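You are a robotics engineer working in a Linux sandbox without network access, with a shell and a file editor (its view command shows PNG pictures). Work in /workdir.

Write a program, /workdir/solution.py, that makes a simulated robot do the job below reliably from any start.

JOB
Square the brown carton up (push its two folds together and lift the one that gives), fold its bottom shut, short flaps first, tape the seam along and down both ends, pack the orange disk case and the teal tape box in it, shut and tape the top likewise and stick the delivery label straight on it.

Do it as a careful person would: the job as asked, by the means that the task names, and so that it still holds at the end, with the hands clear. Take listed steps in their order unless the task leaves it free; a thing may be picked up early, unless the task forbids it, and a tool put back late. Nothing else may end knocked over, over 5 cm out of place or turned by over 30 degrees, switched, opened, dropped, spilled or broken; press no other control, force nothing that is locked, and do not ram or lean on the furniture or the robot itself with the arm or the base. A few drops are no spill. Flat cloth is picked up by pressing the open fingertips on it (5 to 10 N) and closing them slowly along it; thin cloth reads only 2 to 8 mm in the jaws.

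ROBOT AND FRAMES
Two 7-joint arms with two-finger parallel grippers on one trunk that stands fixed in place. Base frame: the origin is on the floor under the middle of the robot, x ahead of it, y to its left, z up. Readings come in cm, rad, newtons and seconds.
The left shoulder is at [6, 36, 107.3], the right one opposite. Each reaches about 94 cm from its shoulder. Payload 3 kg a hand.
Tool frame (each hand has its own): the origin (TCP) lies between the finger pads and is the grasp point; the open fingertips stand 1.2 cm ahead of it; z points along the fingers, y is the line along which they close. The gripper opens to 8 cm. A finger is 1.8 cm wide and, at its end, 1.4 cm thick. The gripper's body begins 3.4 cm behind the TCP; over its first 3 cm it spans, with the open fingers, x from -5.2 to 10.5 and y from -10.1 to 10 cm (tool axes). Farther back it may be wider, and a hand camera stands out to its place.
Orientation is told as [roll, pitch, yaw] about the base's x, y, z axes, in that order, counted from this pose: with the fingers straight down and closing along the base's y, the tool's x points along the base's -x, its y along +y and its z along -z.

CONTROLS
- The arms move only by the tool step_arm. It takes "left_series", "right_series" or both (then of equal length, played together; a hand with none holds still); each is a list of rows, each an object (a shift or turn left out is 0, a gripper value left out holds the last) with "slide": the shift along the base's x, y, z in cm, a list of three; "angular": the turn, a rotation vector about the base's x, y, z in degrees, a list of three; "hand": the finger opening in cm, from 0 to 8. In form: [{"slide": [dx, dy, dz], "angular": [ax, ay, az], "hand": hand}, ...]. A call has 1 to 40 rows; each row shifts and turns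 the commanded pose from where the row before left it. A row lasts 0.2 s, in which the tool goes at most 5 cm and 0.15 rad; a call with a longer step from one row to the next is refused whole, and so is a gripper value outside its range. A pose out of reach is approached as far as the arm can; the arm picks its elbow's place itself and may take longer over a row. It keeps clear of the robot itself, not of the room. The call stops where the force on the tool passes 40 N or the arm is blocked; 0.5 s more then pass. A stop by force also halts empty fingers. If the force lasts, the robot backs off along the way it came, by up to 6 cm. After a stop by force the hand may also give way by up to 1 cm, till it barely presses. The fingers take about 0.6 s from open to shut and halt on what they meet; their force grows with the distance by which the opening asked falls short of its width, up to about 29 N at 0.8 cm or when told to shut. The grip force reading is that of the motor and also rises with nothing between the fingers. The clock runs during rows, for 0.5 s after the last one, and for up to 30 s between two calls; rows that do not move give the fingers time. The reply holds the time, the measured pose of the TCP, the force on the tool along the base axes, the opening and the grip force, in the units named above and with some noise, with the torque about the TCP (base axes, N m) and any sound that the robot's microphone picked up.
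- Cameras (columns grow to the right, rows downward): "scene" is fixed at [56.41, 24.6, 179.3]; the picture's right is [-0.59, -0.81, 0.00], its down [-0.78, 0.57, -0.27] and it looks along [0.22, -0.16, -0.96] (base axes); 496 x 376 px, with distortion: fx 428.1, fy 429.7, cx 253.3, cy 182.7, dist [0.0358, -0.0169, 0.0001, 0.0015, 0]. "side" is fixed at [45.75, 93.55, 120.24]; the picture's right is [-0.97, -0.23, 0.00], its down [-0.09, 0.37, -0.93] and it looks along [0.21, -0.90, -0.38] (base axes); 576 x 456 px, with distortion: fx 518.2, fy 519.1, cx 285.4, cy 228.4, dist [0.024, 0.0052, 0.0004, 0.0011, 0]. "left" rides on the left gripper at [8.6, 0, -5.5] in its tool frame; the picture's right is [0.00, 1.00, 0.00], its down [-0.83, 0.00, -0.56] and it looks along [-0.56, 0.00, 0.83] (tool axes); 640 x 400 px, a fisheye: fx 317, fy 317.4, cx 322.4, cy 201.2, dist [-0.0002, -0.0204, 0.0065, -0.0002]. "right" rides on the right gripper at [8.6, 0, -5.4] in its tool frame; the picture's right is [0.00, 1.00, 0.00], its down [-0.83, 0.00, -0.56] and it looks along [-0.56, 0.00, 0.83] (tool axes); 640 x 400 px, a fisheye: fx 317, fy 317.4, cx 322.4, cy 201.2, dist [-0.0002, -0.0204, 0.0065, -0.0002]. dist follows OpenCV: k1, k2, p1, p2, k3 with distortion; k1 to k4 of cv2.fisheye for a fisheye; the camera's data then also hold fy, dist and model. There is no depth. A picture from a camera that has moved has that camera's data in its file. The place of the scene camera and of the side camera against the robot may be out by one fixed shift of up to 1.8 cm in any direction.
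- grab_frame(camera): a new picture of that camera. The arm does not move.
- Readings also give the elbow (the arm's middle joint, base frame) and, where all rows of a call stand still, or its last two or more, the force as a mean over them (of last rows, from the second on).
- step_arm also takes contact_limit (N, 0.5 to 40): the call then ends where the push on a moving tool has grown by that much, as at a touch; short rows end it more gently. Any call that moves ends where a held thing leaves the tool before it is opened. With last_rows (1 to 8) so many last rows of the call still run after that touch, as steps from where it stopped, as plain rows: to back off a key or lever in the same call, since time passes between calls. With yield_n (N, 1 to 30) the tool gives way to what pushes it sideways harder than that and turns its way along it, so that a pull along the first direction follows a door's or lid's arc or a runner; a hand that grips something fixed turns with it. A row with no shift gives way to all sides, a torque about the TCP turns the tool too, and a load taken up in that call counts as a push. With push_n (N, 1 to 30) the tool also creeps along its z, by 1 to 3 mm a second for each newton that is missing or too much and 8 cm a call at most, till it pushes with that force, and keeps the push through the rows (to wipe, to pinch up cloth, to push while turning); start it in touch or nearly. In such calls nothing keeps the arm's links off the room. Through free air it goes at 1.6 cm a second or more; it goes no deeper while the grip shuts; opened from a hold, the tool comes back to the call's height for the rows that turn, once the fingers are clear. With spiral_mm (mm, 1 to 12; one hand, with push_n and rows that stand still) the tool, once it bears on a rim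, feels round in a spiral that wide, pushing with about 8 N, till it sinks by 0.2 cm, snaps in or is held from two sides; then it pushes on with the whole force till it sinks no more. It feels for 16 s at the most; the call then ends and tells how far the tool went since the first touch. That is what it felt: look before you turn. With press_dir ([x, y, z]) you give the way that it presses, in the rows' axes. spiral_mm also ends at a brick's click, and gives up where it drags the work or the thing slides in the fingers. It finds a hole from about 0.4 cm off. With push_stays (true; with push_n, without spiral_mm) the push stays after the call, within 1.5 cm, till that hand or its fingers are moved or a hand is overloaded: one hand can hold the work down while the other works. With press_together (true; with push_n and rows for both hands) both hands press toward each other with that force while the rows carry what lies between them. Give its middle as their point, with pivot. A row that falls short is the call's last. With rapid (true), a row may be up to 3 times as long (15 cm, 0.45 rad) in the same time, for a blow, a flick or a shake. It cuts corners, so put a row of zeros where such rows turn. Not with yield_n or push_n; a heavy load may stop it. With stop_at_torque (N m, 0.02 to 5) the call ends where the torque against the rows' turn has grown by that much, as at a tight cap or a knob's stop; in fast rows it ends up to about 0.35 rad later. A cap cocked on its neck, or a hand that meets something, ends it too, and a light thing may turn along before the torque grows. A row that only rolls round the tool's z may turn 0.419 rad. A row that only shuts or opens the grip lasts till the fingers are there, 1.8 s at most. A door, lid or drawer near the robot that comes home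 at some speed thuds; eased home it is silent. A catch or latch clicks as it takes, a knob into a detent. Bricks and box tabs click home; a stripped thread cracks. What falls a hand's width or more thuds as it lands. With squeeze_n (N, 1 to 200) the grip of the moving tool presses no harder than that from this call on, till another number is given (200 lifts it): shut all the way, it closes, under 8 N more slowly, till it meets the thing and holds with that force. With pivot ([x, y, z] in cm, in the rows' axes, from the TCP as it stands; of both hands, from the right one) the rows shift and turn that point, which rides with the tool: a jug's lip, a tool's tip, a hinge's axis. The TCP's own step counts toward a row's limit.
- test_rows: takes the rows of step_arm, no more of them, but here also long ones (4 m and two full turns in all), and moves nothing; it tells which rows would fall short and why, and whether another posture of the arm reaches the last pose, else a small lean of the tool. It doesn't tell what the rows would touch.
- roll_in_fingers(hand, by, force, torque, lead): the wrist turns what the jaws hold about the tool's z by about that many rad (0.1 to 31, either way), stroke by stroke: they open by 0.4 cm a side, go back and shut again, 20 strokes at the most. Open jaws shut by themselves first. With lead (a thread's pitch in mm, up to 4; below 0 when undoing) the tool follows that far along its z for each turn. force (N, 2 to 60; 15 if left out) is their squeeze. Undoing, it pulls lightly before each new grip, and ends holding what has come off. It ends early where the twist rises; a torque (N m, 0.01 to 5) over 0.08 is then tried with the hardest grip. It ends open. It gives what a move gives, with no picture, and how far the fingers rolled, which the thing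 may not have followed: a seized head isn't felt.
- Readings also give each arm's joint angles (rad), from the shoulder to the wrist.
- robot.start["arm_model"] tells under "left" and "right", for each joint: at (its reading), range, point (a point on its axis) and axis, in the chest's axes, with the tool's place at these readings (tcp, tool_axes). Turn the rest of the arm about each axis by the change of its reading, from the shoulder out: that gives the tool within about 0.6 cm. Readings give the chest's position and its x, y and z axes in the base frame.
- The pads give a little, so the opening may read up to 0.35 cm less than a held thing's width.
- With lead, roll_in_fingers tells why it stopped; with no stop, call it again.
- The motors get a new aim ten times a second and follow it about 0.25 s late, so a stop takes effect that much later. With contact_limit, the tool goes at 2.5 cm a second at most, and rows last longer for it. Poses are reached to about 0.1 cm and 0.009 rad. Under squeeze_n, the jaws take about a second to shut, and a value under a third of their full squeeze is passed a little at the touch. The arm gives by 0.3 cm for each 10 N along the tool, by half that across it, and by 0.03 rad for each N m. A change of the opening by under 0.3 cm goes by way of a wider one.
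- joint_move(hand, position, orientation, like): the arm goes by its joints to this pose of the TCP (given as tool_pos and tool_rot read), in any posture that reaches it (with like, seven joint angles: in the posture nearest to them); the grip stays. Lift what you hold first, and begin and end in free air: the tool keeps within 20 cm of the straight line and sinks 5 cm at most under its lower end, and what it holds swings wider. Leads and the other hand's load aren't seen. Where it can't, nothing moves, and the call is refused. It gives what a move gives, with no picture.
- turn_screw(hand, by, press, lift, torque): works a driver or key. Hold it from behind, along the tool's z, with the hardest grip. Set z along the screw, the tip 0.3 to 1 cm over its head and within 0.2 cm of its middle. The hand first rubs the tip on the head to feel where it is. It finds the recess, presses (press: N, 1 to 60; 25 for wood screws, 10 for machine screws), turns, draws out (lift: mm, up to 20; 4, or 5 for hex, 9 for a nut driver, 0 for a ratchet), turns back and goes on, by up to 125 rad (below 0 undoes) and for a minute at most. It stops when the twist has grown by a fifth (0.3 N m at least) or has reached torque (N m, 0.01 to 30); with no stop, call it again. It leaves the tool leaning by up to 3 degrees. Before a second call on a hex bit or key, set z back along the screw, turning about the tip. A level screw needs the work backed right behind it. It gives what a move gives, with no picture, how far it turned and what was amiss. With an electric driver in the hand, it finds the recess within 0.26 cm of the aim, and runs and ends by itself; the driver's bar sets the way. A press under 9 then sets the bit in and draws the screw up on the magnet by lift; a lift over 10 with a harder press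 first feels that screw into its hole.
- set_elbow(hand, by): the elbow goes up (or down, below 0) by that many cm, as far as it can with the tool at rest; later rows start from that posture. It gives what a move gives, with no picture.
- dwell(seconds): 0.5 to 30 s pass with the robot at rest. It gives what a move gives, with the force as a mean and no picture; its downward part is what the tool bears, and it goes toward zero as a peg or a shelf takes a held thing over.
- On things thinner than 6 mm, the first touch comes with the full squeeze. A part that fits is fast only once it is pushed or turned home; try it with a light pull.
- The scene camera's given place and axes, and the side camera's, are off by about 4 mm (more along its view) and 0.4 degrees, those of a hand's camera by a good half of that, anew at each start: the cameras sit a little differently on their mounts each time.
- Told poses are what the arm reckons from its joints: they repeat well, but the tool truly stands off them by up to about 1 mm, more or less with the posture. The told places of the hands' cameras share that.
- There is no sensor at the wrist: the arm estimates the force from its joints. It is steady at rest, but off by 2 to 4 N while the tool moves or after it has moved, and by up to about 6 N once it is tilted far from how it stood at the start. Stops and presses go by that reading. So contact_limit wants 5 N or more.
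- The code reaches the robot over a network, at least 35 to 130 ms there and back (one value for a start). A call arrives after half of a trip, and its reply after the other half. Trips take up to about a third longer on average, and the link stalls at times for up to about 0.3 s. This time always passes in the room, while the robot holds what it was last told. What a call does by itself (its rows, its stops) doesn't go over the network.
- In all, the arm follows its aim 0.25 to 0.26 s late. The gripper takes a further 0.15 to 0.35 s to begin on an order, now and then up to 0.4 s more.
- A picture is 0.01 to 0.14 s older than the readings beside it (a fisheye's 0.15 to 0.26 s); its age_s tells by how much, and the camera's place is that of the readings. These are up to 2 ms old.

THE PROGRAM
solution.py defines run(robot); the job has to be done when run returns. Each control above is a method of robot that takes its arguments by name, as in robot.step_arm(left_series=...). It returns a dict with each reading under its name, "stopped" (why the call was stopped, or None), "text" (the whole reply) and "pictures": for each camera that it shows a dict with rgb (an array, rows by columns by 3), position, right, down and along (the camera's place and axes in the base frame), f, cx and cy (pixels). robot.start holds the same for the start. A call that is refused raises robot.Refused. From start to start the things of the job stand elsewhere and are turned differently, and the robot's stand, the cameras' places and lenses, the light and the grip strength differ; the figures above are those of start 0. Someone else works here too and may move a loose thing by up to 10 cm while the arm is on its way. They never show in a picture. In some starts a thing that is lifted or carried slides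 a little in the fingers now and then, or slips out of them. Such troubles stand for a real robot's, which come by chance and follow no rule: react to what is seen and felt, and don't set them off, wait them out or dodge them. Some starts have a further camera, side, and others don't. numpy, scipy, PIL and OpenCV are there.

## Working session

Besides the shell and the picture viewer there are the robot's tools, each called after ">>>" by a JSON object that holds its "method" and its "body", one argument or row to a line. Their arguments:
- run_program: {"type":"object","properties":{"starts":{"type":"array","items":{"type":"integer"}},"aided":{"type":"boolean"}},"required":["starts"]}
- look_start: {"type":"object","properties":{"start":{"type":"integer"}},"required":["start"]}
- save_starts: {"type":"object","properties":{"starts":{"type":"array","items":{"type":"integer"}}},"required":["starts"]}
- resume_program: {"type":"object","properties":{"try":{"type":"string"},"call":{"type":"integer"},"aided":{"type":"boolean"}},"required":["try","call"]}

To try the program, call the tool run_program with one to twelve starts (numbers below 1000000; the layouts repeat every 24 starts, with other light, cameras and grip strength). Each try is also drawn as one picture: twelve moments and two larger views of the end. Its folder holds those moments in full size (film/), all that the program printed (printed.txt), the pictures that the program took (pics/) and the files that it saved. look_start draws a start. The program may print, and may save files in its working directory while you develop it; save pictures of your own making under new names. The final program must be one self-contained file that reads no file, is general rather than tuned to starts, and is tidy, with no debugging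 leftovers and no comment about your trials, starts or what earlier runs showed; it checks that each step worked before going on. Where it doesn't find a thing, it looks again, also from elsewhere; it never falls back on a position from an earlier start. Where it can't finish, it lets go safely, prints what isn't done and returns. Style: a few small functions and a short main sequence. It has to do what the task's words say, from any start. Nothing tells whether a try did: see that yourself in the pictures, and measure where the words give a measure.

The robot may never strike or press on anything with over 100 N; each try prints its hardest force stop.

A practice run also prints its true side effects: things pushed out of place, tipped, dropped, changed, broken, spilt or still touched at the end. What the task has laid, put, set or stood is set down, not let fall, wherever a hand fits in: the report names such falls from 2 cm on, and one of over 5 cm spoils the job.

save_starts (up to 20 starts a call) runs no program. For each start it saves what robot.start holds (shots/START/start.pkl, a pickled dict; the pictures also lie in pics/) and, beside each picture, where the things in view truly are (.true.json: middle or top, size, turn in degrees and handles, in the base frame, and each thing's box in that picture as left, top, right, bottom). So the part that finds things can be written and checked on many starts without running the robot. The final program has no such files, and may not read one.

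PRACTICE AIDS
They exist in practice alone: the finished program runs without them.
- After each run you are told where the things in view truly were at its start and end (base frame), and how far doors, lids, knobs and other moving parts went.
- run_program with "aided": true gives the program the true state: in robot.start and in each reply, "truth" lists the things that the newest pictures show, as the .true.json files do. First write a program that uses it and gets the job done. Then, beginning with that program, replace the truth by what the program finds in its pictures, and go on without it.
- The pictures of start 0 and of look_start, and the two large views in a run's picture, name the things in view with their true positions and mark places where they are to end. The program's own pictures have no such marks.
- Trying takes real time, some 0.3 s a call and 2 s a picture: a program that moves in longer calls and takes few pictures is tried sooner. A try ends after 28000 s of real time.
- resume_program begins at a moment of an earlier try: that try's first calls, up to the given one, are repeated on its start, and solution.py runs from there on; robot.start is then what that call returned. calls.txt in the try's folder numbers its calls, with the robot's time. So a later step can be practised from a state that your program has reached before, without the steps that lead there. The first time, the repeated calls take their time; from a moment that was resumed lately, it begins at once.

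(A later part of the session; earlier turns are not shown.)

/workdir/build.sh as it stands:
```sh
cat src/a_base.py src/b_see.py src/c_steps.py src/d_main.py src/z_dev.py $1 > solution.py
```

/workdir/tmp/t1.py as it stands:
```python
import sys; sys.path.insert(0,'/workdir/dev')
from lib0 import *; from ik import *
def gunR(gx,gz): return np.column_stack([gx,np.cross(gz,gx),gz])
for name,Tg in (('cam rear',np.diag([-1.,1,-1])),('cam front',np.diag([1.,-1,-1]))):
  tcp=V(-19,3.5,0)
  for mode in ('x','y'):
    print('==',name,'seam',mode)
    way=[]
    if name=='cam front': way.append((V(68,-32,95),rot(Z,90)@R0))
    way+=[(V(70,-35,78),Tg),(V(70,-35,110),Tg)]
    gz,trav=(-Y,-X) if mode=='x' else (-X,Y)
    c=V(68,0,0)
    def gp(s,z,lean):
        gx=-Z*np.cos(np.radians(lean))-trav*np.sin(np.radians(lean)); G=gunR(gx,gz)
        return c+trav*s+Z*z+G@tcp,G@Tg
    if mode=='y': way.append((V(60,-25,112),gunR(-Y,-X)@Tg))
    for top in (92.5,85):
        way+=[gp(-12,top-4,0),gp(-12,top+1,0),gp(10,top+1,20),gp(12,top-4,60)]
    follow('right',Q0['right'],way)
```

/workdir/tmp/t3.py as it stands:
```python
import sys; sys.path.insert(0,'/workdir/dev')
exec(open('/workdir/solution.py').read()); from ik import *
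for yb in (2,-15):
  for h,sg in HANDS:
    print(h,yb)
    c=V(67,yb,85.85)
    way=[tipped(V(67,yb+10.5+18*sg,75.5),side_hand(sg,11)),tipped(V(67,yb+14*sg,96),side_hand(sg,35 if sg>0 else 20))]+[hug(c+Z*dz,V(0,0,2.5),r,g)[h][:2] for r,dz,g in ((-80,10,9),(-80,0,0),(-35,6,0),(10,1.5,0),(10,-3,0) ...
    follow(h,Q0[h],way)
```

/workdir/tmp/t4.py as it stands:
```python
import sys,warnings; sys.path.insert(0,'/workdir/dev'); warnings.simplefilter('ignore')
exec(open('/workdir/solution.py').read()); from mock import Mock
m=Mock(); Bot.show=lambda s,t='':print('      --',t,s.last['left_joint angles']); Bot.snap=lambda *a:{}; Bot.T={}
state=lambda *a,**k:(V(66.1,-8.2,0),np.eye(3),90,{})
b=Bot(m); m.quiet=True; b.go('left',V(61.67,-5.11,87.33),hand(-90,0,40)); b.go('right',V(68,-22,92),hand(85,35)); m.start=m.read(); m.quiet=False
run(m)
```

```bash
cd /workdir && cat src/d_main.py; cat src/z_dev.py; cat ex/t3.py ex/t4.py ex/t1.py
```

```text
# ---------------------------------------------------------------- checking and trying again

TRIES = 3


@dataclass
class Scene:
    work: Place  # where the carton is folded, taped and packed
    flat_spot: Place  # where it is squared up
    item_spots: list  # where the items wait
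    gun_home: Place
    state: Thing  # the carton as it was last seen
    box: Place
    places: dict  # where the other things were last seen


def attempt(arms, action, *arguments):
    """Tell whether the action went through; if it did not, back off."""
    try:
        action(arms, *arguments)
        return True
    except Failed as failure:
        print(f"{action.__name__}: {failure}")
        back_off(arms)
        return False


def locate(arms, scene, thing):
    _, scene.places[thing] = find(arms, (thing, scene.places[thing]))
    return scene.places[thing]


def reached(arms, scene, state, goal=None):
    """Look at the carton; tell whether it is now in that state, and at the goal if there is one."""
    scene.state, scene.box = find(arms, (state, goal or scene.box), (scene.state, scene.box))
    return scene.state is state and (goal is None or scene.box.near(goal, 2, 5))


def change(arms, scene, state, goal, action, *arguments):
    """Act on the carton until it is seen in that state, and at the goal if there is one."""
    for _ in range(TRIES):
        attempt(arms, action, scene.box, *arguments)
        if reached(arms, scene, state, goal):
            return
        if scene.state is state:
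            return bring_to(arms, scene, goal)
    raise Failed(f"{action.__name__} did not work")


def bring_to(arms, scene, goal):
    """Move the carton, as it is, to the goal."""
    for _ in range(TRIES + 1):
        if scene.box.near(goal, 2, 5):
            return
        if scene.state is BOTTOM_HALF:
            attempt(arms, turn_box, scene.box, goal)
        else:
            half, roll, height = (10.85, 90, 11.2) if scene.state is TUBE else (7.85, 180, 6)
            attempt(arms, carry, scene.box, goal, half, (roll, roll), (height, height))
        reached(arms, scene, scene.state, goal)
    raise Failed("the carton would not go to its place")


def lay_out(arms, scene, thing, goal):
    """Slide an item or the flat carton to the goal, and tell just where it lies."""
    for _ in range(TRIES + 3):
        place = locate(arms, scene, thing)
        place.yaw = goal.yaw + 30 + wrap(place.yaw - goal.yaw - 30, 180)
        if place.near(goal, 1.5, 4 if thing is FLAT else 10):
            return place
        if scene.state is SPREAD and place.y < scene.box.y + 26:
            scene.places[thing] = Place(place.x, scene.box.y + 29, place.yaw)
            attempt(arms, slide, thing, place, scene.places[thing], -90)
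        elif attempt(arms, slide, thing, place, goal):
            scene.places[thing] = goal
    raise Failed(f"the {thing.name} would not go to its place")


def put_aside(arms, scene, *items):
    """Slide the items to the waiting spots in an order in which their ways do not cross."""
    places = {item: locate(arms, scene, item) for item in items}
    order = sorted(items, key=lambda item: places[item].x / 2 - places[item].y)
    for item, spot in zip(order, scene.item_spots[-len(items):]):
        lay_out(arms, scene, item, spot)


def lay_gun_flat(arms, scene):
    """Tell where the gun lies. If it has fallen on its edge or on its back, turn it over first."""
    for _ in range(TRIES + 2):
        lying, gun = find(arms, *[(pose, scene.places[GUN]) for pose in GUN_POSES])
        scene.places[GUN] = gun if lying is GUN else Place(scene.work.x + 5, scene.work.y - 35)
        if lying is GUN:
            return gun
        attempt(arms, roll_gun, lying, gun, scene.places[GUN])
    raise Failed("the tape gun would not lie flat")


def put_gun_away(arms, scene):
    """Leave the gun where it was found, also if it has slipped out of the fingers."""
    for _ in range(TRIES + 1):
        if arms.holds(RIGHT):
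            attempt(arms, put_back, RIGHT)
        scene.places[GUN] = scene.gun_home
        if lay_gun_flat(arms, scene).near(scene.gun_home, 3, 15):
            return
        attempt(arms, take_gun, scene.places[GUN], scene.gun_home)
    raise Failed("the tape gun is not back in its place")


# ---------------------------------------------------------------- the job

def survey(arms):
    """Find the things, and choose spots that are within reach and clear of the gun and the label feeder."""
    pictures = overview(arms)
    edge = table_edge(pictures[0])
    places = {thing: search(pictures, thing)[2] for thing in (FLAT, GUN, LABEL, CASE, TAPE_BOX)}
    _, places[GUN] = find(arms, (GUN, places[GUN]))
    x = max(edge + 10, min(places[LABEL].x - 19, 65))
    work = Place(x, max(places[GUN].y + 30.5, 1.4 * (x - 70)), 3 * min(65 - x, 0))
    flat_spot = Place(x, max(places[GUN].y + 35.5, work.y - 7.3))
    item_spots = [Place(edge + 8, flat_spot.y + aside, 90) for aside in (48.5, 38)]
    return Scene(work, flat_spot, item_spots, places[GUN], FLAT, places[FLAT], places)


def square(arms, scene):
    put_aside(arms, scene, CASE, TAPE_BOX)
    spot = scene.flat_spot
    for _ in range(TRIES):
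        attempt(arms, square_up, lay_out(arms, scene, FLAT, spot))
        scene.state, scene.box = find(arms, (TUBE, Place(spot.x, spot.y + 7.3)), (FLAT, spot))
        if scene.state is TUBE:
            return
    raise Failed("the carton fell flat again")


def fold_bottom(arms, scene):
    work = scene.work
    landing = Place(work.x + 3.3, work.y)
    change(arms, scene, STOOD, Place(work.x, work.y, -90), carry, landing, 10.85, (90, 180), (11.2, 12.4))
    change(arms, scene, BOTTOM_HALF, None, fold_short_flaps, 16.85, False)
    bring_to(arms, scene, work)
    change(arms, scene, BOTTOM_AJAR, None, fold_long_flaps, 17.2, False)


def tape(arms, scene):
    ajar, shut = scene.state, BOTTOM_SHUT if scene.state is BOTTOM_AJAR else TOP_SHUT
    for _ in range(TRIES + 1):
        bring_to(arms, scene, scene.work)
        taped = attempt(arms, tape_seam, scene.box, shut.height, lay_gun_flat(arms, scene), scene.gun_home)
        put_gun_away(arms, scene)
        if not reached(arms, scene, shut):
            change(arms, scene, ajar, None, fold_long_flaps, shut.height - 0.2, shut is TOP_SHUT)
        elif taped and all(tape_runs_down(arms, scene.box, shut.height, side) for side in NAMES):
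            return
    raise Failed("the seam is not taped from end to end")


def pack_item(arms, scene, floor, item, *others):
    for _ in range(TRIES + 1):
        put_aside(arms, scene, item, *others)
        attempt(arms, put_in, item, scene.places[item], scene.box, floor)
        reached(arms, scene, SPREAD)
        if lies_inside(arms, item, scene.box, floor):
            return
    raise Failed(f"the {item.name} is not in the carton")


def pack(arms, scene):
    change(arms, scene, OPEN, scene.work, carry, scene.work, 7.85, (0, 180), (11.6, 5.95))
    change(arms, scene, SPREAD, None, spread_flaps)
    pack_item(arms, scene, CARD_THICKNESS, CASE, TAPE_BOX)
    pack_item(arms, scene, CARD_THICKNESS + CASE.height, TAPE_BOX)


def fold_top(arms, scene):
    change(arms, scene, TOP_HALF, None, fold_short_flaps, 9.45, True)
    change(arms, scene, TOP_AJAR, None, fold_long_flaps, 9.8, True)


def label(arms, scene):
    for _ in range(TRIES):
        wrist = locate(arms, scene, LABEL).point(-18 * X)
        side, clearance = (LEFT, 12) if wrist[1] > 0 else (RIGHT, 19)
        if scene.box.y > wrist[1] - clearance:
            reached(arms, scene, TOP_SHUT)
            bring_to(arms, scene, Place(scene.work.x, min(wrist[1] - clearance, scene.box.y - 2) - 1.5))
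            locate(arms, scene, LABEL)
        make_room(arms, -side, scene.box)
        if attempt(arms, peel_label, side, scene.places[LABEL]):
            attempt(arms, stick_label, side, scene.box)
        reached(arms, scene, TOP_SHUT)
        score, _, place = match(look(arms, TOP_SHUT, scene.box), STUCK_LABEL, scene.box, (6, 6, 45))
        if score > STUCK_LABEL.least:
            if abs(place.yaw - scene.box.yaw) > 8:
                raise Failed("the label sits askew")
            return
    raise Failed("the label is not on the carton")


STEPS = {"square the carton up": square, "fold the bottom shut": fold_bottom, "tape the bottom": tape,
         "pack the case and the tape box": pack, "fold the top shut": fold_top, "tape the top": tape,
         "stick the label on": label}


def run(robot):
    arms, to_do = Arms(robot), list(STEPS)
    try:
        scene = survey(arms)
        for words, step in STEPS.items():
            step(arms, scene)
            to_do.remove(words)
    except (Failed, robot.Refused) as failure:
        print(f"Stopped: {failure}. Not done: {', '.join(to_do)}.")
        back_off(arms)


# ================================================================ DEV
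import pickle, sys, traceback
KEY={id(v):k for k,v in list(globals().items()) if isinstance(v,Thing)}
L_,W_,TH=21.0,15.0,0.35
def tdict(t):
    t=t or []
    if isinstance(t,dict): t=t.get('things',t)
    return {x['name']:x for x in t}
def fit_truth(T,th0):
    th=None
    for k,sg in (('left',0),('right',0),('back',1)):
        t=T.get(f'brown carton {k} wall')
        if t: th=180-t['now'] if sg else t['now']
    known=th is not None
    if th is None: th=th0
    d=vec(cos(th),0,sin(th)); m=vec(sin(th),0,-cos(th))
    P={'front':(vec(0,0,0),-Z,L_),'right':(vec(L_/2,0,0)+d*W_/2,m,W_),'back':(d*W_,Z,L_),'left':(vec(-L_/2,0,0)+d*W_/2,-m,W_)}; a=[];bb=[];fl={}
    if 'brown carton' in T: a.append(vec(0,0,-TH/2)); bb.append(T['brown carton']['centre'])
    for k,(c,m,wd) in P.items():
        t=T.get(f'brown carton {k} wall')
        if t: a.append(c+m*TH/2); bb.append(t['centre'])
        for e,sg in (('bottom',-1),('top',1)):
            t=T.get(f'brown carton {k} {e} flap')
            if t:
                hp=c+m*TH/2+Y*sg*(4.8 if wd==L_ else 4.4); fl[k,e]=t['now']
                a+= [hp,hp+3.8*(Y*sg*cos(t['now'])-m*sin(t['now']))]; bb+=[t['pivot'],t['centre']]
    a=np.array(a);bb=np.array(bb,float); assert len(a)>=4
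    R=Rotation.align_vectors(bb-bb.mean(0),a-a.mean(0))[0].as_matrix()
    return bb.mean(0)-R@a.mean(0)+R@(P['back'][0]/2),R,th if known else np.nan,fl
PICS=[]; COUNT=[0]
def from_truth(T,thing,guess):
    t=T.get('red tape gun' if thing in GUN_POSES else thing.name)
    if thing.name=='carton':
        mid,C,th,fl=fit_truth(T,2 if thing is FLAT else 90); yaw=np.degrees(np.arctan2(C[1,0],C[0,0]))
        if thing in (FLAT,TUBE): yaw=np.degrees(np.arctan2(C[1,1],C[0,1]))
        yaw=guess.yaw+wrap(yaw-guess.yaw,180)
        note=f"z {mid[2]-75:.2f} th {th:.1f} "+' '.join(f"{k[0].replace('back','K')[0]}{k[1][0]}={v:.0f}" for k,v in sorted(fl.items(),key=lambda q:q[0][::-1]) if abs(v)>1.5)
        return Place(mid[0],mid[1],yaw),note
    x,y,z=t['centre']; note=f"z {z-75:.1f}"
    if thing is GUN: return Place(*Place(x,y,t['yaw']).point(vec(-4.6,-1.3,0))[:2],t['yaw']),note
    if thing is LABEL: return Place(x,y,t['yaw']+90),note
    return Place(x,y,guess.yaw+wrap(t['yaw']-guess.yaw,180)),note
def fmt(p): return f'{p.x:.1f} {p.y:.1f} {p.yaw:.0f}'
_init=Picture.__init__
def init(s,arms,side):
    _init(s,arms,side); s.T=tdict(arms.readings.get('truth')); s.cam=NAMES[side]; s.arms=arms; s.tool=arms.measured(side); PICS[:]=[s]
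Picture.__init__=init
_match=match; LAST=[None,None]
def match(pics,thing,guess,spans):
    score,_,place=_match(pics,thing,guess,spans); T={}; arms=pics[0].arms; true=None; note=''
    new=LAST[0] is not pics
    if new:
        for p in pics: T.update(p.T)
        if T and thing.name=='carton' and spans[0]<20: T.update(tdict(arms.call('grab_frame',camera='scene').get('truth')))
        LAST[:]=pics,T; COUNT[0]+=1
    T=LAST[1]; key=KEY.get(id(thing),'IN')
    if T:
        try: true,note=from_truth(T,LABEL if thing is STUCK_LABEL else thing,place)
        except Exception: note='no truth'
    if thing is STUCK_LABEL and true: true.yaw=wrap(true.yaw,180)
    err=f"e {place.x-true.x:.1f} {place.y-true.y:.1f} {place.yaw-true.yaw:.0f}" if true else ''
    if new:
        print(f"{COUNT[0]} #{CALLS[0]} {key} {fmt(place)} s{score:.2f} {err} {note}",file=LOOKS,flush=True)
        pickle.dump(([{**p.data,'position':p.position,'told':p.data['position'],'cam':p.cam,'tool':p.tool,'rgb':cv2.imencode('.png',p.data['rgb'])[1]} for p in pics],
            dict(T=T,guess=vars(guess),true=true and vars(true),found=vars(place),score=score,note=note,key=key)),open(f"look{COUNT[0]:02d}_{key}.pkl",'wb'))
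    else: print(f"      {key} {fmt(place)} s{score:.2f} {err if spans[0]>20 else ''}",file=LOOKS,flush=True)
    return score,thing,place
LOOKS=open('looks.txt','w')
CALLS=[0]; LOG=open('moves.txt','w')
_call=Arms.call
def call(s,name,**k):
    r=_call(s,name,**k); CALLS[0]+=1
    if name!='grab_frame':
        f=sys._getframe(1)
        while f.f_code.co_name in('follow','move','both','grip','release','roll','settle'): f=f.f_back
        L=s.readings
        print(f"#{CALLS[0]} {f.f_code.co_name}:{f.f_lineno} t{L['time_s']}",*[f"| {h[0]} p{L[h+'_tool_pos']} F{L[h+'_contact_force']} o{L[h+'_opening']} g{L[h+'_grip_force']:.0f}".replace(', ',' ') for h in ('left','right')],r.get('heard') or '',(r['stopped'] or '')[:110],file=LOG,flush=True)
        open('texts.txt','a').write(f"#{CALLS[0]} {r['text']}\n")
        if 'out of reach' in r['text']: print('   REACH',f.f_code.co_name,f.f_lineno,[l[:170] for l in r['text'].split(chr(10)) if 'out of reach' in l])
    return r
Arms.call=call
_back=back_off
def back_off(arms):
    e=sys.exc_info()
    if e[2]: print('   at',f'#{CALLS[0]}',[f'{f.name}:{f.lineno}' for f in traceback.extract_tb(e[2])][1:-1])
    _back(arms)
def state(arms,tag,thing=None,cams=('scene','side')):
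    T={}
    for c in cams:
        try: T.update(tdict(arms.call('grab_frame',camera=c).get('truth')))
        except arms.robot.Refused: pass
    try: p,note=from_truth(T,thing or TOP_SHUT,Place(0,0))
    except Exception: p,note=Place(0,0),'no truth'
    print(tag,f'#{CALLS[0]}',f'{p.x:.2f} {p.y:.2f} {p.yaw:.1f}',note,'FL',arms.read(LEFT,'contact_force'),'FR',arms.read(RIGHT,'contact_force'),flush=True)
    return p
_trd=tape_runs_down; ENDS=[0]
def tape_runs_down(arms,box,top,side):
    r=_trd(arms,box,top,side); p=PICS[-1]; ENDS[0]+=1; print('   tail',side,r,file=LOOKS,flush=True)
    pickle.dump(([{**p.data,'position':p.position,'told':p.data['position'],'cam':p.cam,'tool':p.tool,'rgb':cv2.imencode('.png',p.data['rgb'])[1]}],dict(found=vars(box),top=top)),open(f"ends{ENDS[0]}.pkl",'wb'))
    return r
_follow=Arms.follow
def follow(s,*a,**k):
    try: return _follow(s,*a,**k)
    finally:
        n=CALLS[0]
        for c in CAMS if n<=SNAPS else ():
            with suppress(s.robot.Refused): cv2.imwrite(f's_{c}_{n:03d}.png',s.robot.grab_frame(camera=c)['pictures'][c]['rgb'][...,::-1])
Arms.follow=follow
def run(robot):
    arms=Arms(robot)
    print(attempt(arms,run_tape,BOX,TOP))
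def run(robot):
    arms=Arms(robot); arms.homes[RIGHT]=HOME.pose(vec(1,0,3.1),hand()); put_back(arms,RIGHT)
    for side in NAMES: print(tape_runs_down(arms,BOX,TOP,side))
SNAP=[False]
_follow=Arms.follow
def follow(s,*a,**k):
    try: return _follow(s,*a,**k)
    finally:
        if SNAP[0]:
            n=CALLS[0]
            for c in CAMS:
                with suppress(s.robot.Refused): cv2.imwrite(f's_{c}_{n:03d}.png',s.robot.grab_frame(camera=c)['pictures'][c]['rgb'][...,::-1])
Arms.follow=follow
_hs=hold_shut
def hold_shut(arms,*a):
    SNAP[0]=True; _hs(arms,*a)
def run(robot):
    arms=Arms(robot); scene=Scene(BOX,BOX,[],HOME,STATE,BOX,{GUN:HOME})
    reached(arms,scene,STATE); print(fmt(scene.box))
    shut = BOTTOM_SHUT if scene.state is BOTTOM_AJAR else TOP_SHUT
    taped = attempt(arms, tape_seam, scene.box, shut.height, lay_gun_flat(arms, scene), scene.gun_home)
    SNAP[0]=False; print(taped)
```

```bash
cd /workdir && cat src/b_see.py; sh build.sh ex/t3.py; echo "CAMS=('side','right'); SNAPS=0; BOX=Place(64.9,-7.2,0); TOP=17.4" >> solution.py; sed -n 135,145p runs/064_start65/calls.txt | cut -c1-200
```

```text
# ---------------------------------------------------------------- what things look like

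# How the logarithms of red, green and blue change across an edge, going into a thing.
PLAIN, BRIGHT, CARD, ORANGE = vec((0, 0, 0), (1, 1, 1), (-8, -4, 12), (8, -8, 0))
TEAL, RED, AMBER = vec((-4, 2, 2), (3, -6, 3), (3, 1, -4))


def face(corners, outline, ridge=None, spacing=1.5):
    """Probes along the edges of a face (corners anticlockwise), or along a thin line (two corners).

    An edge has the contrast `ridge` where the next face is in view too, and `outline` where it is not.
    """
    corners, solid = vec(*corners), len(corners) > 2
    normal = np.cross(corners[1] - corners[0], corners[2] - corners[1]) if solid else Z
    probes = []
    for a, b in zip(corners, np.roll(corners, -1, 0)):
        count = int(np.ceil(np.linalg.norm(b - a) / spacing))
        probes += [(a + (b - a) * (k + 0.5) / count, b - a, normal, outline, outline if ridge is None else ridge,
                    [solid] * 3) for k in range(count)]
    return probes


def rectangle(x, y, z):
    """Corners of a level rectangle; x and y are each a range or a half width."""
    (x0, x1), (y0, y1) = (span if np.ndim(span) else (-span, span) for span in (x, y))
    return [(x0, y0, z), (x1, y0, z), (x1, y1, z), (x0, y1, z)]


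def block(x, y, bottom, top, outline, lid=None, spacing=1.5):
    """Probes of a block. `lid` gives the two contrasts of its top face where they are not those of its walls."""
    low, high = rectangle(x, y, bottom), rectangle(x, y, top)
    walls = (face([low[k - 1], low[k], high[k], high[k - 1]], outline, PLAIN, spacing) for k in range(4))
    return sum(walls, face(high, *(lid or (outline, PLAIN)), spacing))


def flat_carton():
    probes = face([(-12.3, -18, 1.1), (12.3, -18, 1.1), (12.3, 3, 1.1), (12.1, 17.9, 0.55), (-12.1, 17.9, 0.55),
                   (-12.3, 3, 1.1)], CARD)
    for end in (1, -1):
        probes += face([(5 * end, 2.7, 1.05), (12 * end, 2.7, 1.05)], -3 * BRIGHT, spacing=1)
        probes += face([(4.8 * end, 2, 1.1), (4.8 * end, -17, 1.1)], -6 * BRIGHT, spacing=3)
        probes += face([(4.4 * end, 4, 1), (4.4 * end, 17, 0.6)], -6 * BRIGHT, spacing=3)
    return probes


def carton_faces(top, short, long, skew):
    """The walls and upper flaps of a standing carton that is `top` high when shut, the flaps folded by these angles."""
    faces = [rectangle(10.6, 2.4, top)] if long == 90 else []
    for turn in (0, 90, 180, 270):
        away, half, hinge, angle = (10.8, 7.75, top - 0.6, short) if turn % 180 else (7.8, 10.6, top - 0.2, long)
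        profile = [(away, 0), *[(away, hinge)] * (angle != 0), (away - 7.6 * sin(angle), hinge + 7.6 * cos(angle))]
        faces += [vec((-half, *a), (half, *a), (half, *b), (-half, *b)) @ rot(Z, turn)
                  for a, b in zip(profile, profile[1:])]
    return vec(*faces) @ vec(X, Y + X * sin(skew), Z)


@dataclass(eq=False)
class Thing:
    """A thing is seen where its probes score at least `least`. One with `faces` may hide parts of itself."""
    name: str
    height: float
    least: float
    probes: list
    faces: np.ndarray = None
    upside_down: "Thing" = None


def carton(top, short, long, skew=0, lying=False):
    faces = carton_faces(top, short, long, skew)
    if lying:
        faces = (faces - 12.4 * Z) @ vec(Y, Z, X) + 7.85 * Z
    return Thing("carton", top, 0.38, sum((face(corners, PLAIN) for corners in faces), []), faces)


def moved(thing, height, axes=np.eye(3)):
    """The thing turned about its origin, then raised."""
    probes = [(axes @ point + height * Z, axes @ along, axes @ normal, *rest)
              for point, along, normal, *rest in thing.probes]
    upside_down = thing.upside_down and moved(thing.upside_down, height, axes)
    return Thing(thing.name, thing.height + height, thing.least, probes, upside_down=upside_down)


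def boxed_item(name, half_width, half_length, height, colour, top_face, sticker, sticker_colour):
    """A small coloured box with a sticker on top; its underside is bare."""
    bare = Thing(name, height, 0.38, block(half_width, half_length, 0, height, colour, (colour, BRIGHT)))
    probes = block(half_width, half_length, 0, height, colour, (top_face, BRIGHT))
    probes += face(rectangle(*sticker, height), sticker_colour, spacing=1)
    return Thing(name, height, 0.36, probes, upside_down=bare)


def tape_gun():
    """The gun about the axis of its handle: the handle, the roll and its hub. A plate hides half their underside."""
    probes = block((-10.6, 2.3), 1.1, -1.5, 1.5, RED) + face(rectangle((-10.6, 2.3), 1.1, -1.5)[::-1], RED, PLAIN)
    for up in (1, -1):
        for radius, *contrasts in ((3.8, RED), (5, AMBER, PLAIN)):
            rim = [(8.3 + radius * cos(a), 2.6 + radius * sin(a) * up, 2.55 * up) for a in range(0, 360, 20)]
            probes += [probe for probe in face(rim, *contrasts, spacing=2) if up > 0 or probe[0][1] > 4]
    return Thing("tape gun", 0, 0.35, probes)


def finger_pads():
    """The dark pads of the open fingers in the tool frame: their edges at the tip and against the bright metal."""
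    outline = (3.97, -1.47), (4.98, -0.5), (4.98, 0.95), (3.97, 0.95)
    pads = (face([(0.83, side * y, z) for y, z in outline[::side]], -BRIGHT, spacing=0.25) for side in NAMES)
    return [probe for pad in pads for probe in pad if abs(probe[0][1]) > 4]


CARD_THICKNESS = 0.35
FLAT = Thing("carton", 1.1, 0.17, flat_carton())
TUBE, STOOD = carton(17.4, 0, 0, lying=True), carton(17.4, 0, 0)
BOTTOM_HALF, BOTTOM_AJAR, BOTTOM_SHUT = (carton(17.4, 97, long, 2.6) for long in (0, 49, 90))
OPEN, SPREAD = carton(10, 0, 0, -2.6), carton(10, -23, -49, -2.6)
TOP_HALF, TOP_AJAR, TOP_SHUT = (carton(10, 97, long, -2.6) for long in (-49, 46, 90))
CASE = boxed_item("orange disk case", 2.75, 5.25, 3.4, ORANGE, PLAIN, (2.35, 2.6), (-3, 0, 3))
TAPE_BOX = boxed_item("teal tape box", 2.8, 4, 2.4, TEAL, TEAL, (2.4, 2), (4, 0, 0))
LABEL = Thing("delivery label", 7.5, 0.25,
              block((-3.3, 8.3), 6, 0, 7.4, (-3, -3, 3), spacing=3) + face(rectangle(5.7, 3.8, 7.5), BRIGHT, spacing=1))
GUN, GUN_ROLL_UP, GUN_ON_BACK, GUN_ROLL_DOWN = GUN_POSES = [
    moved(tape_gun(), height, rot(Y, -slope) @ rot(X, roll))
    for roll, slope, height in ((0, 0, 2.9), (90, 7.5, 2.5), (180, 0, 2.9), (270, 19, 4.5))]
STUCK_LABEL = Thing("label on the carton", 10, 0.25, face(rectangle(5.7, 3.8, 10), BRIGHT, spacing=1))
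FINGER_PADS = Thing("finger pads", 0, 0.4, finger_pads())


# ---------------------------------------------------------------- seeing

def lattice(*axes):
    return np.stack(np.meshgrid(*axes, indexing="ij"), -1)


def dot(a, b):
    return np.einsum("...k,...k->...", a, b)


class Picture:
    """A hand camera's picture. The open fingers in it tell how the camera sits on its mount."""

    def __init__(self, arms, side):
        self.data = arms.call("grab_frame", camera=NAMES[side])["pictures"][NAMES[side]]
        self.position = vec(*self.data["position"])
        self.axes = vec(self.data["right"], self.data["down"], self.data["along"])
        self.logs = cv2.GaussianBlur(np.log(self.data["rgb"].astype("f") + 20), (0, 0), 0.7)
        tcp, axes, _ = arms.measured(side)
        seen = tcp
        for step, reach in ((0.15, 0.2), (0.04, 0.1), (0.015, 0.06)):
            origins = seen + step * lattice(*[range(-6, 7)] * 3).reshape(-1, 3)
            scores = agreement([self], FINGER_PADS, origins, axes, reach)
            seen = origins[np.argmax(scores)]
        if scores.max() > FINGER_PADS.least:
            self.position += tcp - seen

    def colours(self, rays):
        """The logarithms of the colours seen along rays that are told in the camera's axes."""
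        x, y, z = np.moveaxis(rays, -1, 0)
        radius = np.hypot(x, y) + 1e-6
        angle = np.arctan2(radius, z)
        scale = angle * np.polyval(np.float32([*self.data["dist"][::-1], 1]), angle * angle) / radius
        column, line = self.data["cx"] + self.data["f"] * x * scale, self.data["cy"] + self.data["fy"] * y * scale
        return cv2.remap(self.logs, column.astype("f"), line.astype("f"), cv2.INTER_LINEAR, None, cv2.BORDER_REPLICATE)


def hidden(points, faces, eye):
    """Which of the points lie behind one of the faces."""
    spans = np.broadcast_arrays(faces[:, 1] - faces[:, 0], faces[:, 3] - faces[:, 0], (eye - points)[:, None])
    u, v, depth = np.moveaxis(dot(np.linalg.inv(np.stack(spans, -1)), (eye - faces[:, 0])[:, None]), -1, 0)
    return ((abs(u - 0.5) < 0.5) & (abs(v - 0.5) < 0.5) & (depth < 0.992)).any(1)


def agreement(pictures, thing, origins, axes, reach):
    """How well (up to 1) the pictures show the thing's edges, to within `reach`, for each origin."""
    total = count = 0
    for picture in pictures:
        probes = np.float32(thing.probes)[::2 if reach >= 1 else 1]
        if thing.faces is not None:
            probes = probes[~hidden(probes[:, 0], thing.faces, (picture.position - origins.mean(0)) @ axes)]
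        point, along, normal, outline, ridge, solid = np.moveaxis(probes, 1, 0)
        turn = (picture.axes @ axes).T.astype("f")
        rays = ((origins - picture.position) @ picture.axes.T).astype("f")[:, None] + point @ turn
        across = np.cross(along @ turn, rays)
        across *= reach / np.sqrt(dot(across, across))[..., None]
        step = picture.colours(rays + across * solid) - picture.colours(rays - across)
        if thing.faces is not None:
            value, count = 6 * np.sqrt(dot(step, step)), count + len(probes)
        else:
            on_outline = dot(rays, np.cross(normal, along) @ turn) < 0
            contrast = np.where(on_outline[..., None], outline, ridge) * (dot(rays, normal @ turn) < 0)[..., None]
            value, count = dot(step, contrast), count + contrast.any(2).sum(1)
        total += (value / (1 + abs(value))).sum(1)
    return total / count


def best_places(pictures, thing, middle, spans, steps, reach):
    """The best few (score, place) on a grid of x, y and yaw."""
    xs, ys, yaws = (value + step * np.arange(-round(span / step), round(span / step) + 1)
                    for value, span, step in zip(vars(middle).values(), spans, steps))
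    origins = lattice(xs, ys, TABLE).reshape(-1, 3)
    scores = vec(*[agreement(pictures, thing, origins, rot(Z, yaw), reach) for yaw in yaws])
    scores = scores.reshape(len(yaws), len(xs), len(ys))
    peaks = sorted(np.argwhere(scores == maximum_filter(scores, 3)), key=lambda peak: -scores[tuple(peak)])
    return [(scores[k, i, j], Place(xs[i], ys[j], yaws[k])) for k, i, j in peaks[:5]]


def match(pictures, thing, guess, spans):
    """The (score, thing, place) that fits the pictures best within `spans` of x, y and yaw from the guess."""
    unit, found = vec(1, 1, 60 / max(np.hypot(*probe[0][:2]) for probe in thing.probes)), []
    for _, place in best_places(pictures, thing, guess, spans, 1.2 * unit, 1):
        for step, count, reach in ((0.4, 4, 0.5), (0.17, 2, 0.3), (0.06, 2, 0.25)):
            score, place = best_places(pictures, thing, place, count * step * unit, step * unit, reach)[0]
        found.append((score, thing, place))
    if thing.upside_down and best(found)[0] < thing.least:
        score, _, place = match(pictures, thing.upside_down, guess, spans)
        if score > thing.upside_down.least:
            return score, thing, place
    return best(found)


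def best(matches):
    return max(matches, key=lambda result: result[0])


def table_edge(picture):
    """The x at which the dark floor gives way to the bright table."""
    xs = np.arange(44, 64, 0.2)
    points = lattice(xs, np.arange(40), TABLE)[:, :, 0]
    red = np.median(picture.colours((points - picture.position) @ picture.axes.T)[..., 0], 1)
    return xs[2 + np.argmax(red[4:] - red[:-4])]


def take_pictures(arms, spot, *views):
    """Look at a spot with one hand or both; a view is (side, twist, height)."""
    ways = {}
    for side, twist, height in views:
        pose = Place(spot.x, spot.y, twist).pose(vec(3 - 0.6 * height, 0, height), hand(0, 0, 8), 8)
        ways[side] = [arms.shifted(side, Z * np.clip(pose[0][2] - arms.aim[side][0][2], 0, 8)), pose]
    with suppress(Failed):
        arms.follow(ways)
    arms.settle(*ways)
    return [Picture(arms, side) for side in ways]


def look(arms, thing, spot):
    if thing.name == "carton":
        return take_pictures(arms, spot, (LEFT, -54, 34), (RIGHT, 54, 34))
    make_room(arms, LEFT if thing in GUN_POSES else RIGHT, spot)
    if thing in GUN_POSES:
        spot = Place(*spot.point(vec(4, 1, 0))[:2])
        return take_pictures(arms, spot, (RIGHT, 50, 24)) + take_pictures(arms, spot, (RIGHT, 0, 20))
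    return take_pictures(arms, spot, (LEFT, -20, 28) if thing is LABEL else (LEFT, 0, 22))


def last_look(arms, side, thing, place):
    """Make sure from close by that nobody has moved the thing since it was found."""
    arms.settle(side)
    score, _, seen = match([Picture(arms, side)], thing, place, (12, 12, 0))
    if score < thing.least / 2 or not seen.near(place, 1.5, 10):
        raise Failed(f"the {thing.name} has moved")


def tape_runs_down(arms, box, top, side):
    """Whether tape shows down the near end (to the left hand) or the far end (to the right hand)."""
    def pose(height):
        if side == LEFT:
            return box.pose(vec(-15, 0, top + height), hand(), 8)
        return box.pose(vec(12, -4, top + height), hand(150, 0, 20), 8)

    make_room(arms, -side, box)
    arms.move(side, pose(14), pose(5))
    arms.settle(side)
    picture = Picture(arms, side)
    arms.move(side, pose(14))
    wall = lattice(-10.85 * side, np.arange(-6, 6.1, 0.5), top - np.arange(1, 3.3, 0.2))[0]
    colours = picture.colours((wall @ rot(Z, box.yaw).T + box.point(0 * Z) - picture.position) @ picture.axes.T)
    hue = colours[..., 0] - colours[..., 2]
    return min(abs(np.median(hue[9:16], 0) - np.median(hue[[0, 1, 2, -3, -2, -1]], 0))) > 0.1


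def lies_inside(arms, item, box, floor):
    """Whether the item is seen in the open carton, on its bottom or on what is `floor` high there."""
    make_room(arms, RIGHT, box)
    pictures = take_pictures(arms, Place(box.x + 7, box.y), (LEFT, 0, 24))
    return any(match(pictures, moved(item, height), box, (8, 5, 90))[0] > item.least
               for height in (floor, CARD_THICKNESS))


def overview(arms, aside=0):
    """Pictures of the whole table from both hands."""
    arms.follow({side: [Place(46, 27 * side - 4 + aside).pose(Z * 38, hand(0, 0, 8), 8)] for side in NAMES})
    arms.settle(*NAMES)
    return [Picture(arms, side) for side in NAMES]


def search(pictures, thing):
    turn = 180 if thing in GUN_POSES else 60 if thing in (FLAT, LABEL) else 90
    return match(pictures, thing, Place(75, -2), (25, 64, turn))


def find(arms, *guesses):
    """Tell which of the (thing, place) guesses is true, and just where. If none is, search the table anew."""
    for aside in (0, -12, 12, 0, 0):
        pictures = look(arms, *guesses[0])
        matches = [match(pictures, *guess, (12, 12, 180 if guess[0] in GUN_POSES else 45)) for guess in guesses]
        score, thing, place = matches[0] if matches[0][0] > best(matches)[0] - 0.04 else best(matches)
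        if score < thing.least:
            pictures = overview(arms, aside)
            score, thing, place = best(search(pictures, other) for other, _ in guesses)
        elif place.near(guesses[0][1], 6, 360):
            return thing, place
        if score > 0.6 * thing.least:
            guesses = [(other, place) for other, _ in guesses]
    raise Failed(f"the {thing.name} is not to be seen")
135 282.5 s step_arm
136 282.5 s grab_frame
137 282.7 s grab_frame
138 284.5 s step_arm
139 284.6 s grab_frame
140 284.7 s grab_frame
141 291.1 s step_arm
142 291.1 s grab_frame
143 291.2 s grab_frame
144 294.2 s step_arm
145 294.3 s grab_frame
```

>>> {"method": "resume_program", "body": {
  "try": "064_start65",
  "call": 140
}}

```text
start 65: the program ran to its end; ended at 349 s after 19 calls; force stops 0; side effects: delivery gun is still touched; picture: runs/071_start65/film.png
truly, at the start (base frame, cm): brown carton middle [68.8, -5.9, 75.2], turned -74.0 degrees; orange disk case middle [60.8, 19.7, 76.7], turned 65.0 degrees; brown carton inside top [64.8, -7.1, 82.8], turned -74.0 degrees; teal tape box middle [72.9, 20.8, 76.2], turned -98.0 degrees; delivery label middle [87.1, 14.7, 82.5], turned -123.0 degrees; brown carton left bottom flap middle [60.0, -5.3, 75.8], turned to 0.0 degrees (shut 90.0, open 0.0); brown carton front bottom flap middle [60.5, -8.3, 75.2], turned to 0.0 degrees (shut 90.0, open 0.0); brown carton back bottom flap middle [64.7, -22.7, 76.1], turned to 0.0 degrees (shut 90.0, open 0.0); brown carton left wall middle [68.0, -3.0, 75.8], turned to 2.0 degrees (shut 90.0, open 0.0); brown carton right bottom flap middle [66.0, -25.5, 75.4], turned to -0.0 degrees (shut 90.0, open 0.0); brown carton back wall middle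 [73.0, -20.3, 76.1], turned to 178.0 degrees (shut 90.0, open 0.0); brown carton right wall middle [73.9, -23.2, 75.4], turned to 2.0 degrees (shut 90.0, open 0.0); brown carton left top flap middle [75.9, -0.7, 75.8], turned to 0.0 degrees (shut 90.0, open 0.0); brown carton front top flap middle [77.1, -3.5, 75.2], turned to 0.0 degrees (shut 90.0, open 0.0); brown carton back top flap middle [81.3, -17.8, 76.1], turned to 0.0 degrees (shut 90.0, open 0.0); red tape gun middle [76.6, -39.8, 77.9], turned 8.0 degrees
truly, at the end (base frame, cm): brown carton middle [65.0, -14.8, 87.4], turned 1.0 degrees; orange disk case middle [59.8, 41.9, 76.7], turned 90.0 degrees; brown carton inside top [64.9, -7.1, 91.6], turned 1.0 degrees; teal tape box middle [59.8, 31.3, 76.2], turned -91.0 degrees; delivery label middle [87.1, 14.7, 82.5], turned -123.0 degrees; red tape gun middle [55.7, -29.3, 118.9], turned -9.0 degrees; brown carton back bottom flap middle [65.5, -3.2, 92.2], turned to 90.5 degrees (shut 90.0, open 0.0); brown carton back wall middle [65.5, 0.6, 87.4], turned to 92.6 degrees (shut 90.0, open 0.0); brown carton right bottom flap middle [72.1, -6.9, 91.4], turned to 96.7 degrees (shut 90.0, open 0.0); brown carton left bottom flap middle [58.3, -7.3, 91.3], turned to 97.3 degrees (shut 90.0, open 0.0); brown carton front bottom flap middle [64.9, -10.9, 92.2], turned to 90.4 degrees (shut 90.0, open 0.0); brown carton left wall middle [54.5, -7.2, 87.4], turned to 87.4 degrees (shut 90.0, open 0.0); brown carton right wall middle [75.9, -7.0, 87.4], turned to 87.4 degrees (shut 90.0, open 0.0); brown carton left top flap middle [54.5, -7.2, 79.2], turned to -0.0 degrees (shut 90.0, open 0.0); brown carton front top flap middle [65.0, -14.7, 78.8],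 turned to 0.8 degrees (shut 90.0, open 0.0); label feeder middle [89.2, 13.3, 78.7], turned -123.0 degrees
truly, parts that move: brown carton left bottom flap turns from 90 (shut) to 0 (open) degrees: 0 at the start, 0 to 97.4 on the way, 97.3 at the end; brown carton front bottom flap turns from 90 (shut) to 0 (open) degrees: 0 at the start, 0 to 90.5 on the way, 90.4 at the end; brown carton back bottom flap turns from 90 (shut) to 0 (open) degrees: 0 at the start, 0 to 90.5 on the way, 90.5 at the end; brown carton left wall turns from 90 (shut) to 0 (open) degrees: 2 at the start, 2 to 87.4 on the way, 87.4 at the end; brown carton right bottom flap turns from 90 (shut) to 0 (open) degrees: -0 at the start, -0 to 96.7 on the way, 96.7 at the end; brown carton back wall turns from 90 (shut) to 0 (open) degrees: 178 at the start, 92.6 to 178 on the way, 92.6 at the end; brown carton right wall turns from 90 (shut) to 0 (open) degrees: 2 at the start, 2 to 87.4 on the way, 87.4 at the end; brown carton left top flap turns from 90 (shut) to 0 (open) degrees: 0 at the start, 0 to 0 on the way, -0 at the end
True
```

```bash
cd /workdir && cat runs/071_start65/moves.txt | cut -c1-220
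```

```text
#1 run_tape:700 t289.7 | l p[57.24 -7.3 93.75] F[0.1 0.5 9.7] o3.88 g0 | r p[75.47 -26.38 108.04] F[3.4 1.2 -6.6] o2.2 g20  
#2 run_tape:701 t292.2 | l p[57.24 -7.27 93.75] F[0.0 0.5 8.8] o3.88 g0 | r p[75.47 -18.15 107.96] F[3.0 0.9 -5.2] o2.2 g20  
#3 run_tape:702 t295.0 | l p[57.24 -7.29 93.75] F[-1.8 0.6 9.3] o3.88 g0 | r p[81.52 -7.39 105.92] F[4.4 1.6 -5.9] o2.2 g20  
#4 run_tape:704 t298.5 | l p[57.17 -7.3 93.75] F[-1.9 0.8 9.7] o3.88 g0 | r p[79.64 -7.48 109.13] F[6.5 1.9 -7.8] o2.76 g20 rip, rip 
#5 run_tape:705 t301.1 | l p[57.24 -7.29 93.74] F[-0.1 -1.0 9.5] o3.9 g0 | r p[78.62 -7.36 112.08] F[4.2 1.6 -2.0] o2.2 g20 rip 
#6 run_tape:708 t302.6 | l p[57.24 -7.3 93.76] F[0.9 -1.1 0.5] o3.98 g0 | r p[78.69 -7.46 112.02] F[2.1 0.9 -0.2] o2.2 g20  stopped in row 5 (right hand): the force on the tool changed by as much as was asked; the comman
#7 run_tape:711 t305.4 | l p[57.23 -7.29 93.77] F[0.5 0.2 0.2] o3.98 g0 | r p[72.89 -7.25 112.09] F[4.3 1.9 6.3] o2.2 g20 rip, rip 
#8 run_tape:712 t311.3 | l p[65.04 -1.37 95.81] F[-1.3 -0.3 -0.8] o7.98 g0 | r p[72.89 -7.27 112.07] F[3.3 1.9 4.3] o2.2 g20  
#9 run_tape:713 t313.2 | l p[65.03 -1.3 93.94] F[-1.6 0.1 11.2] o7.96 g0 | r p[72.86 -7.28 112.08] F[2.6 2.1 5.7] o2.2 g20  
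#10 run_tape:714 t320.2 | l p[65.03 -1.33 93.94] F[-1.8 -0.2 11.2] o7.96 g0 | r p[48.33 -7.29 110.86] F[2.8 0.5 -2.0] o2.24 g20 rip, rip, rip, rip 
#11 run_tape:715 t326.4 | l p[65.04 -1.33 93.94] F[-0.7 -0.6 10.3] o7.96 g0 | r p[34.46 -7.37 98.14] F[1.4 0.4 -5.5] o2.2 g20  
#12 run_tape:716 t328.0 | l p[65.17 -1.3 93.92] F[2.4 -1.4 9.6] o7.98 g0 | r p[35.98 -7.3 98.09] F[-2.4 1.2 -4.9] o2.32 g20 rip 
#13 run_tape:718 t330.4 | l p[65.17 -1.29 93.92] F[2.0 -0.5 10.0] o7.98 g0 | r p[36.18 -7.27 94.79] F[-1.1 1.9 -5.9] o2.36 g20 rip 
#14 run_tape:721 t337.0 | l p[65.16 -1.29 93.92] F[1.4 -0.9 9.7] o7.98 g0 | r p[43.87 -7.4 104.1] F[1.8 0.1 -8.1] o2.44 g20  
#15 run_tape:721 t338.6 | l p[65.16 -1.29 93.92] F[2.0 -1.6 9.1] o7.98 g0 | r p[45.59 -7.39 105.12] F[2.0 1.2 -4.9] o2.44 g20  
#16 run_tape:721 t340.1 | l p[65.16 -1.29 93.92] F[1.2 -1.8 9.7] o7.98 g0 | r p[47.39 -7.39 105.81] F[3.8 1.9 -7.0] o2.36 g20  
#17 run_tape:721 t341.7 | l p[65.16 -1.29 93.92] F[1.6 -2.4 9.6] o7.98 g0 | r p[49.17 -7.29 106.52] F[-0.1 -0.4 -4.3] o2.36 g20  
#18 run_tape:724 t345.7 | l p[65.15 -1.29 93.92] F[0.2 -1.2 11.3] o7.98 g0 | r p[53.1 -29.35 122.98] F[1.8 0.8 -5.4] o2.2 g20 snap 
#19 run_tape:725 t349.1 | l p[65.01 7.04 107.82] F[1.0 -0.8 -0.9] o7.98 g0 | r p[53.12 -29.35 122.96] F[2.3 2.0 -7.3] o2.2 g20  
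```

```bash
cd /workdir && sh build.sh ex/t4.py; echo "HOME=Place(72.2,-41.9,8); BOX=Place(65.1,-7.05,0); TOP=17.4" >> solution.py; tail -3 runs/071_start65/calls.txt; cat vis/ends.py
```

```text
157 341.7 s step_arm
158 345.7 s step_arm
159 349.1 s step_arm
import sys; sys.path+=['/workdir/vis']
from t1 import *
ims=[]
for f in sys.argv[1:]:
    pics,ex=load(f); box=Place(**ex['found']); top=ex['top']
    for p in pics:
        sg=np.sign(p.position[0]-box.x)
        g=lattice(sg*10.85,np.arange(-8,8,.08),top-np.arange(-.5,10.5,.08))[0].transpose(1,0,2)
        pts=vec(box.x,box.y,75)+g@rot(Z,box.yaw).T
        c=p.colours((pts-p.position)@p.axes.T); im=np.clip((np.exp(c)-20)*1.5,0,255).astype('u1')[...,::-1].copy()
        r=c[...,0]-c[...,2]; d=r[:,88:112].mean(1)-np.r_[r[:,30:50].T,r[:,150:170].T].mean(0)
        print(f[5:],'far' if sg>0 else 'near',' '.join(f'{v:.2f}' for v in d[12:110:6]))
        for k in range(0,11): cv2.line(im,(0,int((k+.5)/.08)),(14 if k%5==0 else 6,int((k+.5)/.08)),(255,255,255))
        cv2.putText(im,f[5:].replace('start','').replace('.pkl','')+(' far' if sg>0 else ' near'),(3,132),0,.4,(0,255,255)); ims.append(im)
looks.sheet('tmp/o.png',ims,6,1)
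```

>>> {"method": "resume_program", "body": {
  "try": "071_start65",
  "call": 159
}}

```text
start 65: the program ran to its end; ended at 382 s after 15 calls; force stops 0; side effects: none; picture: runs/072_start65/film.png
truly, at the start (base frame, cm): brown carton middle [68.8, -5.9, 75.2], turned -74.0 degrees; orange disk case middle [60.8, 19.7, 76.7], turned 65.0 degrees; brown carton inside top [64.8, -7.1, 82.8], turned -74.0 degrees; teal tape box middle [72.9, 20.8, 76.2], turned -98.0 degrees; delivery label middle [87.1, 14.7, 82.5], turned -123.0 degrees; brown carton left bottom flap middle [60.0, -5.3, 75.8], turned to 0.0 degrees (shut 90.0, open 0.0); brown carton front bottom flap middle [60.5, -8.3, 75.2], turned to 0.0 degrees (shut 90.0, open 0.0); brown carton back bottom flap middle [64.7, -22.7, 76.1], turned to 0.0 degrees (shut 90.0, open 0.0); brown carton left wall middle [68.0, -3.0, 75.8], turned to 2.0 degrees (shut 90.0, open 0.0); brown carton right bottom flap middle [66.0, -25.5, 75.4], turned to -0.0 degrees (shut 90.0, open 0.0); brown carton back wall middle [73.0, -20.3, 76.1], turned to 178.0 degrees (shut 90.0, open 0.0); brown carton right wall middle [73.9, -23.2, 75.4], turned to 2.0 degrees (shut 90.0, open 0.0); brown carton left top flap middle [75.9, -0.7, 75.8], turned to 0.0 degrees (shut 90.0, open 0.0); brown carton front top flap middle [77.1, -3.5, 75.2], turned to 0.0 degrees (shut 90.0, open 0.0); brown carton back top flap middle [81.3, -17.8, 76.1], turned to 0.0 degrees (shut 90.0, open 0.0); red tape gun middle [76.6, -39.8, 77.9], turned 8.0 degrees
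truly, at the end (base frame, cm): brown carton middle [65.0, -14.8, 87.4], turned 1.0 degrees; orange disk case middle [59.8, 41.9, 76.7], turned 90.0 degrees; brown carton inside top [64.9, -7.1, 91.6], turned 1.0 degrees; teal tape box middle [59.8, 31.3, 76.2], turned -91.0 degrees; delivery label middle [87.1, 14.7, 82.5], turned -123.0 degrees; brown carton right bottom flap middle [72.1, -6.9, 91.4], turned to 96.7 degrees (shut 90.0, open 0.0); brown carton front bottom flap middle [64.9, -10.9, 92.2], turned to 90.4 degrees (shut 90.0, open 0.0); brown carton right wall middle [75.9, -7.0, 87.4], turned to 87.4 degrees (shut 90.0, open 0.0); brown carton back bottom flap middle [65.5, -3.2, 92.2], turned to 90.5 degrees (shut 90.0, open 0.0); brown carton left bottom flap middle [58.3, -7.3, 91.3], turned to 97.3 degrees (shut 90.0, open 0.0); brown carton back wall middle [65.5, 0.6, 87.4], turned to 92.6 degrees (shut 90.0, open 0.0); brown carton right top flap middle [75.9, -7.0, 79.2], turned to -0.0 degrees (shut 90.0, open 0.0); brown carton left wall middle [54.5, -7.2, 87.4], turned to 87.4 degrees (shut 90.0, open 0.0); brown carton front top flap middle [65.0, -14.7, 78.8], turned to 0.8 degrees (shut 90.0, open 0.0); brown carton back top flap middle [65.5, 0.5, 78.8], turned to 0.8 degrees (shut 90.0, open 0.0); brown carton left top flap middle [54.5, -7.2, 79.2], turned to -0.0 degrees (shut 90.0, open 0.0)
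truly, parts that move: brown carton left bottom flap turns from 90 (shut) to 0 (open) degrees: 0 at the start, 0 to 97.4 on the way, 97.3 at the end; brown carton front bottom flap turns from 90 (shut) to 0 (open) degrees: 0 at the start, 0 to 90.5 on the way, 90.4 at the end; brown carton back bottom flap turns from 90 (shut) to 0 (open) degrees: 0 at the start, 0 to 90.5 on the way, 90.5 at the end; brown carton left wall turns from 90 (shut) to 0 (open) degrees: 2 at the start, 2 to 87.4 on the way, 87.4 at the end; brown carton right bottom flap turns from 90 (shut) to 0 (open) degrees: -0 at the start, -0 to 96.7 on the way, 96.7 at the end; brown carton back wall turns from 90 (shut) to 0 (open) degrees: 178 at the start, 92.6 to 178 on the way, 92.6 at the end; brown carton right wall turns from 90 (shut) to 0 (open) degrees: 2 at the start, 2 to 87.4 on the way, 87.4 at the end; brown carton left top flap turns from 90 (shut) to 0 (open) degrees: 0 at the start, 0 to 0 on the way, -0 at the end
True
True
```

```bash
cd /workdir && python3 vis/ends.py runs/072_start65/ends*.pkl; rm -f looks.txt moves.txt
```

```text
072_start65/ends1.pkl near 0.70 0.64 0.62 0.63 0.63 0.61 0.60 0.58 0.61 0.59 0.59 0.48 0.01 -0.01 -0.00 -0.01 -0.01
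072_start65/ends2.pkl far 0.49 0.57 0.50 0.54 0.48 0.48 0.47 0.46 0.47 0.46 0.49 0.47 0.39 0.14 0.03 -0.01 -0.01
```

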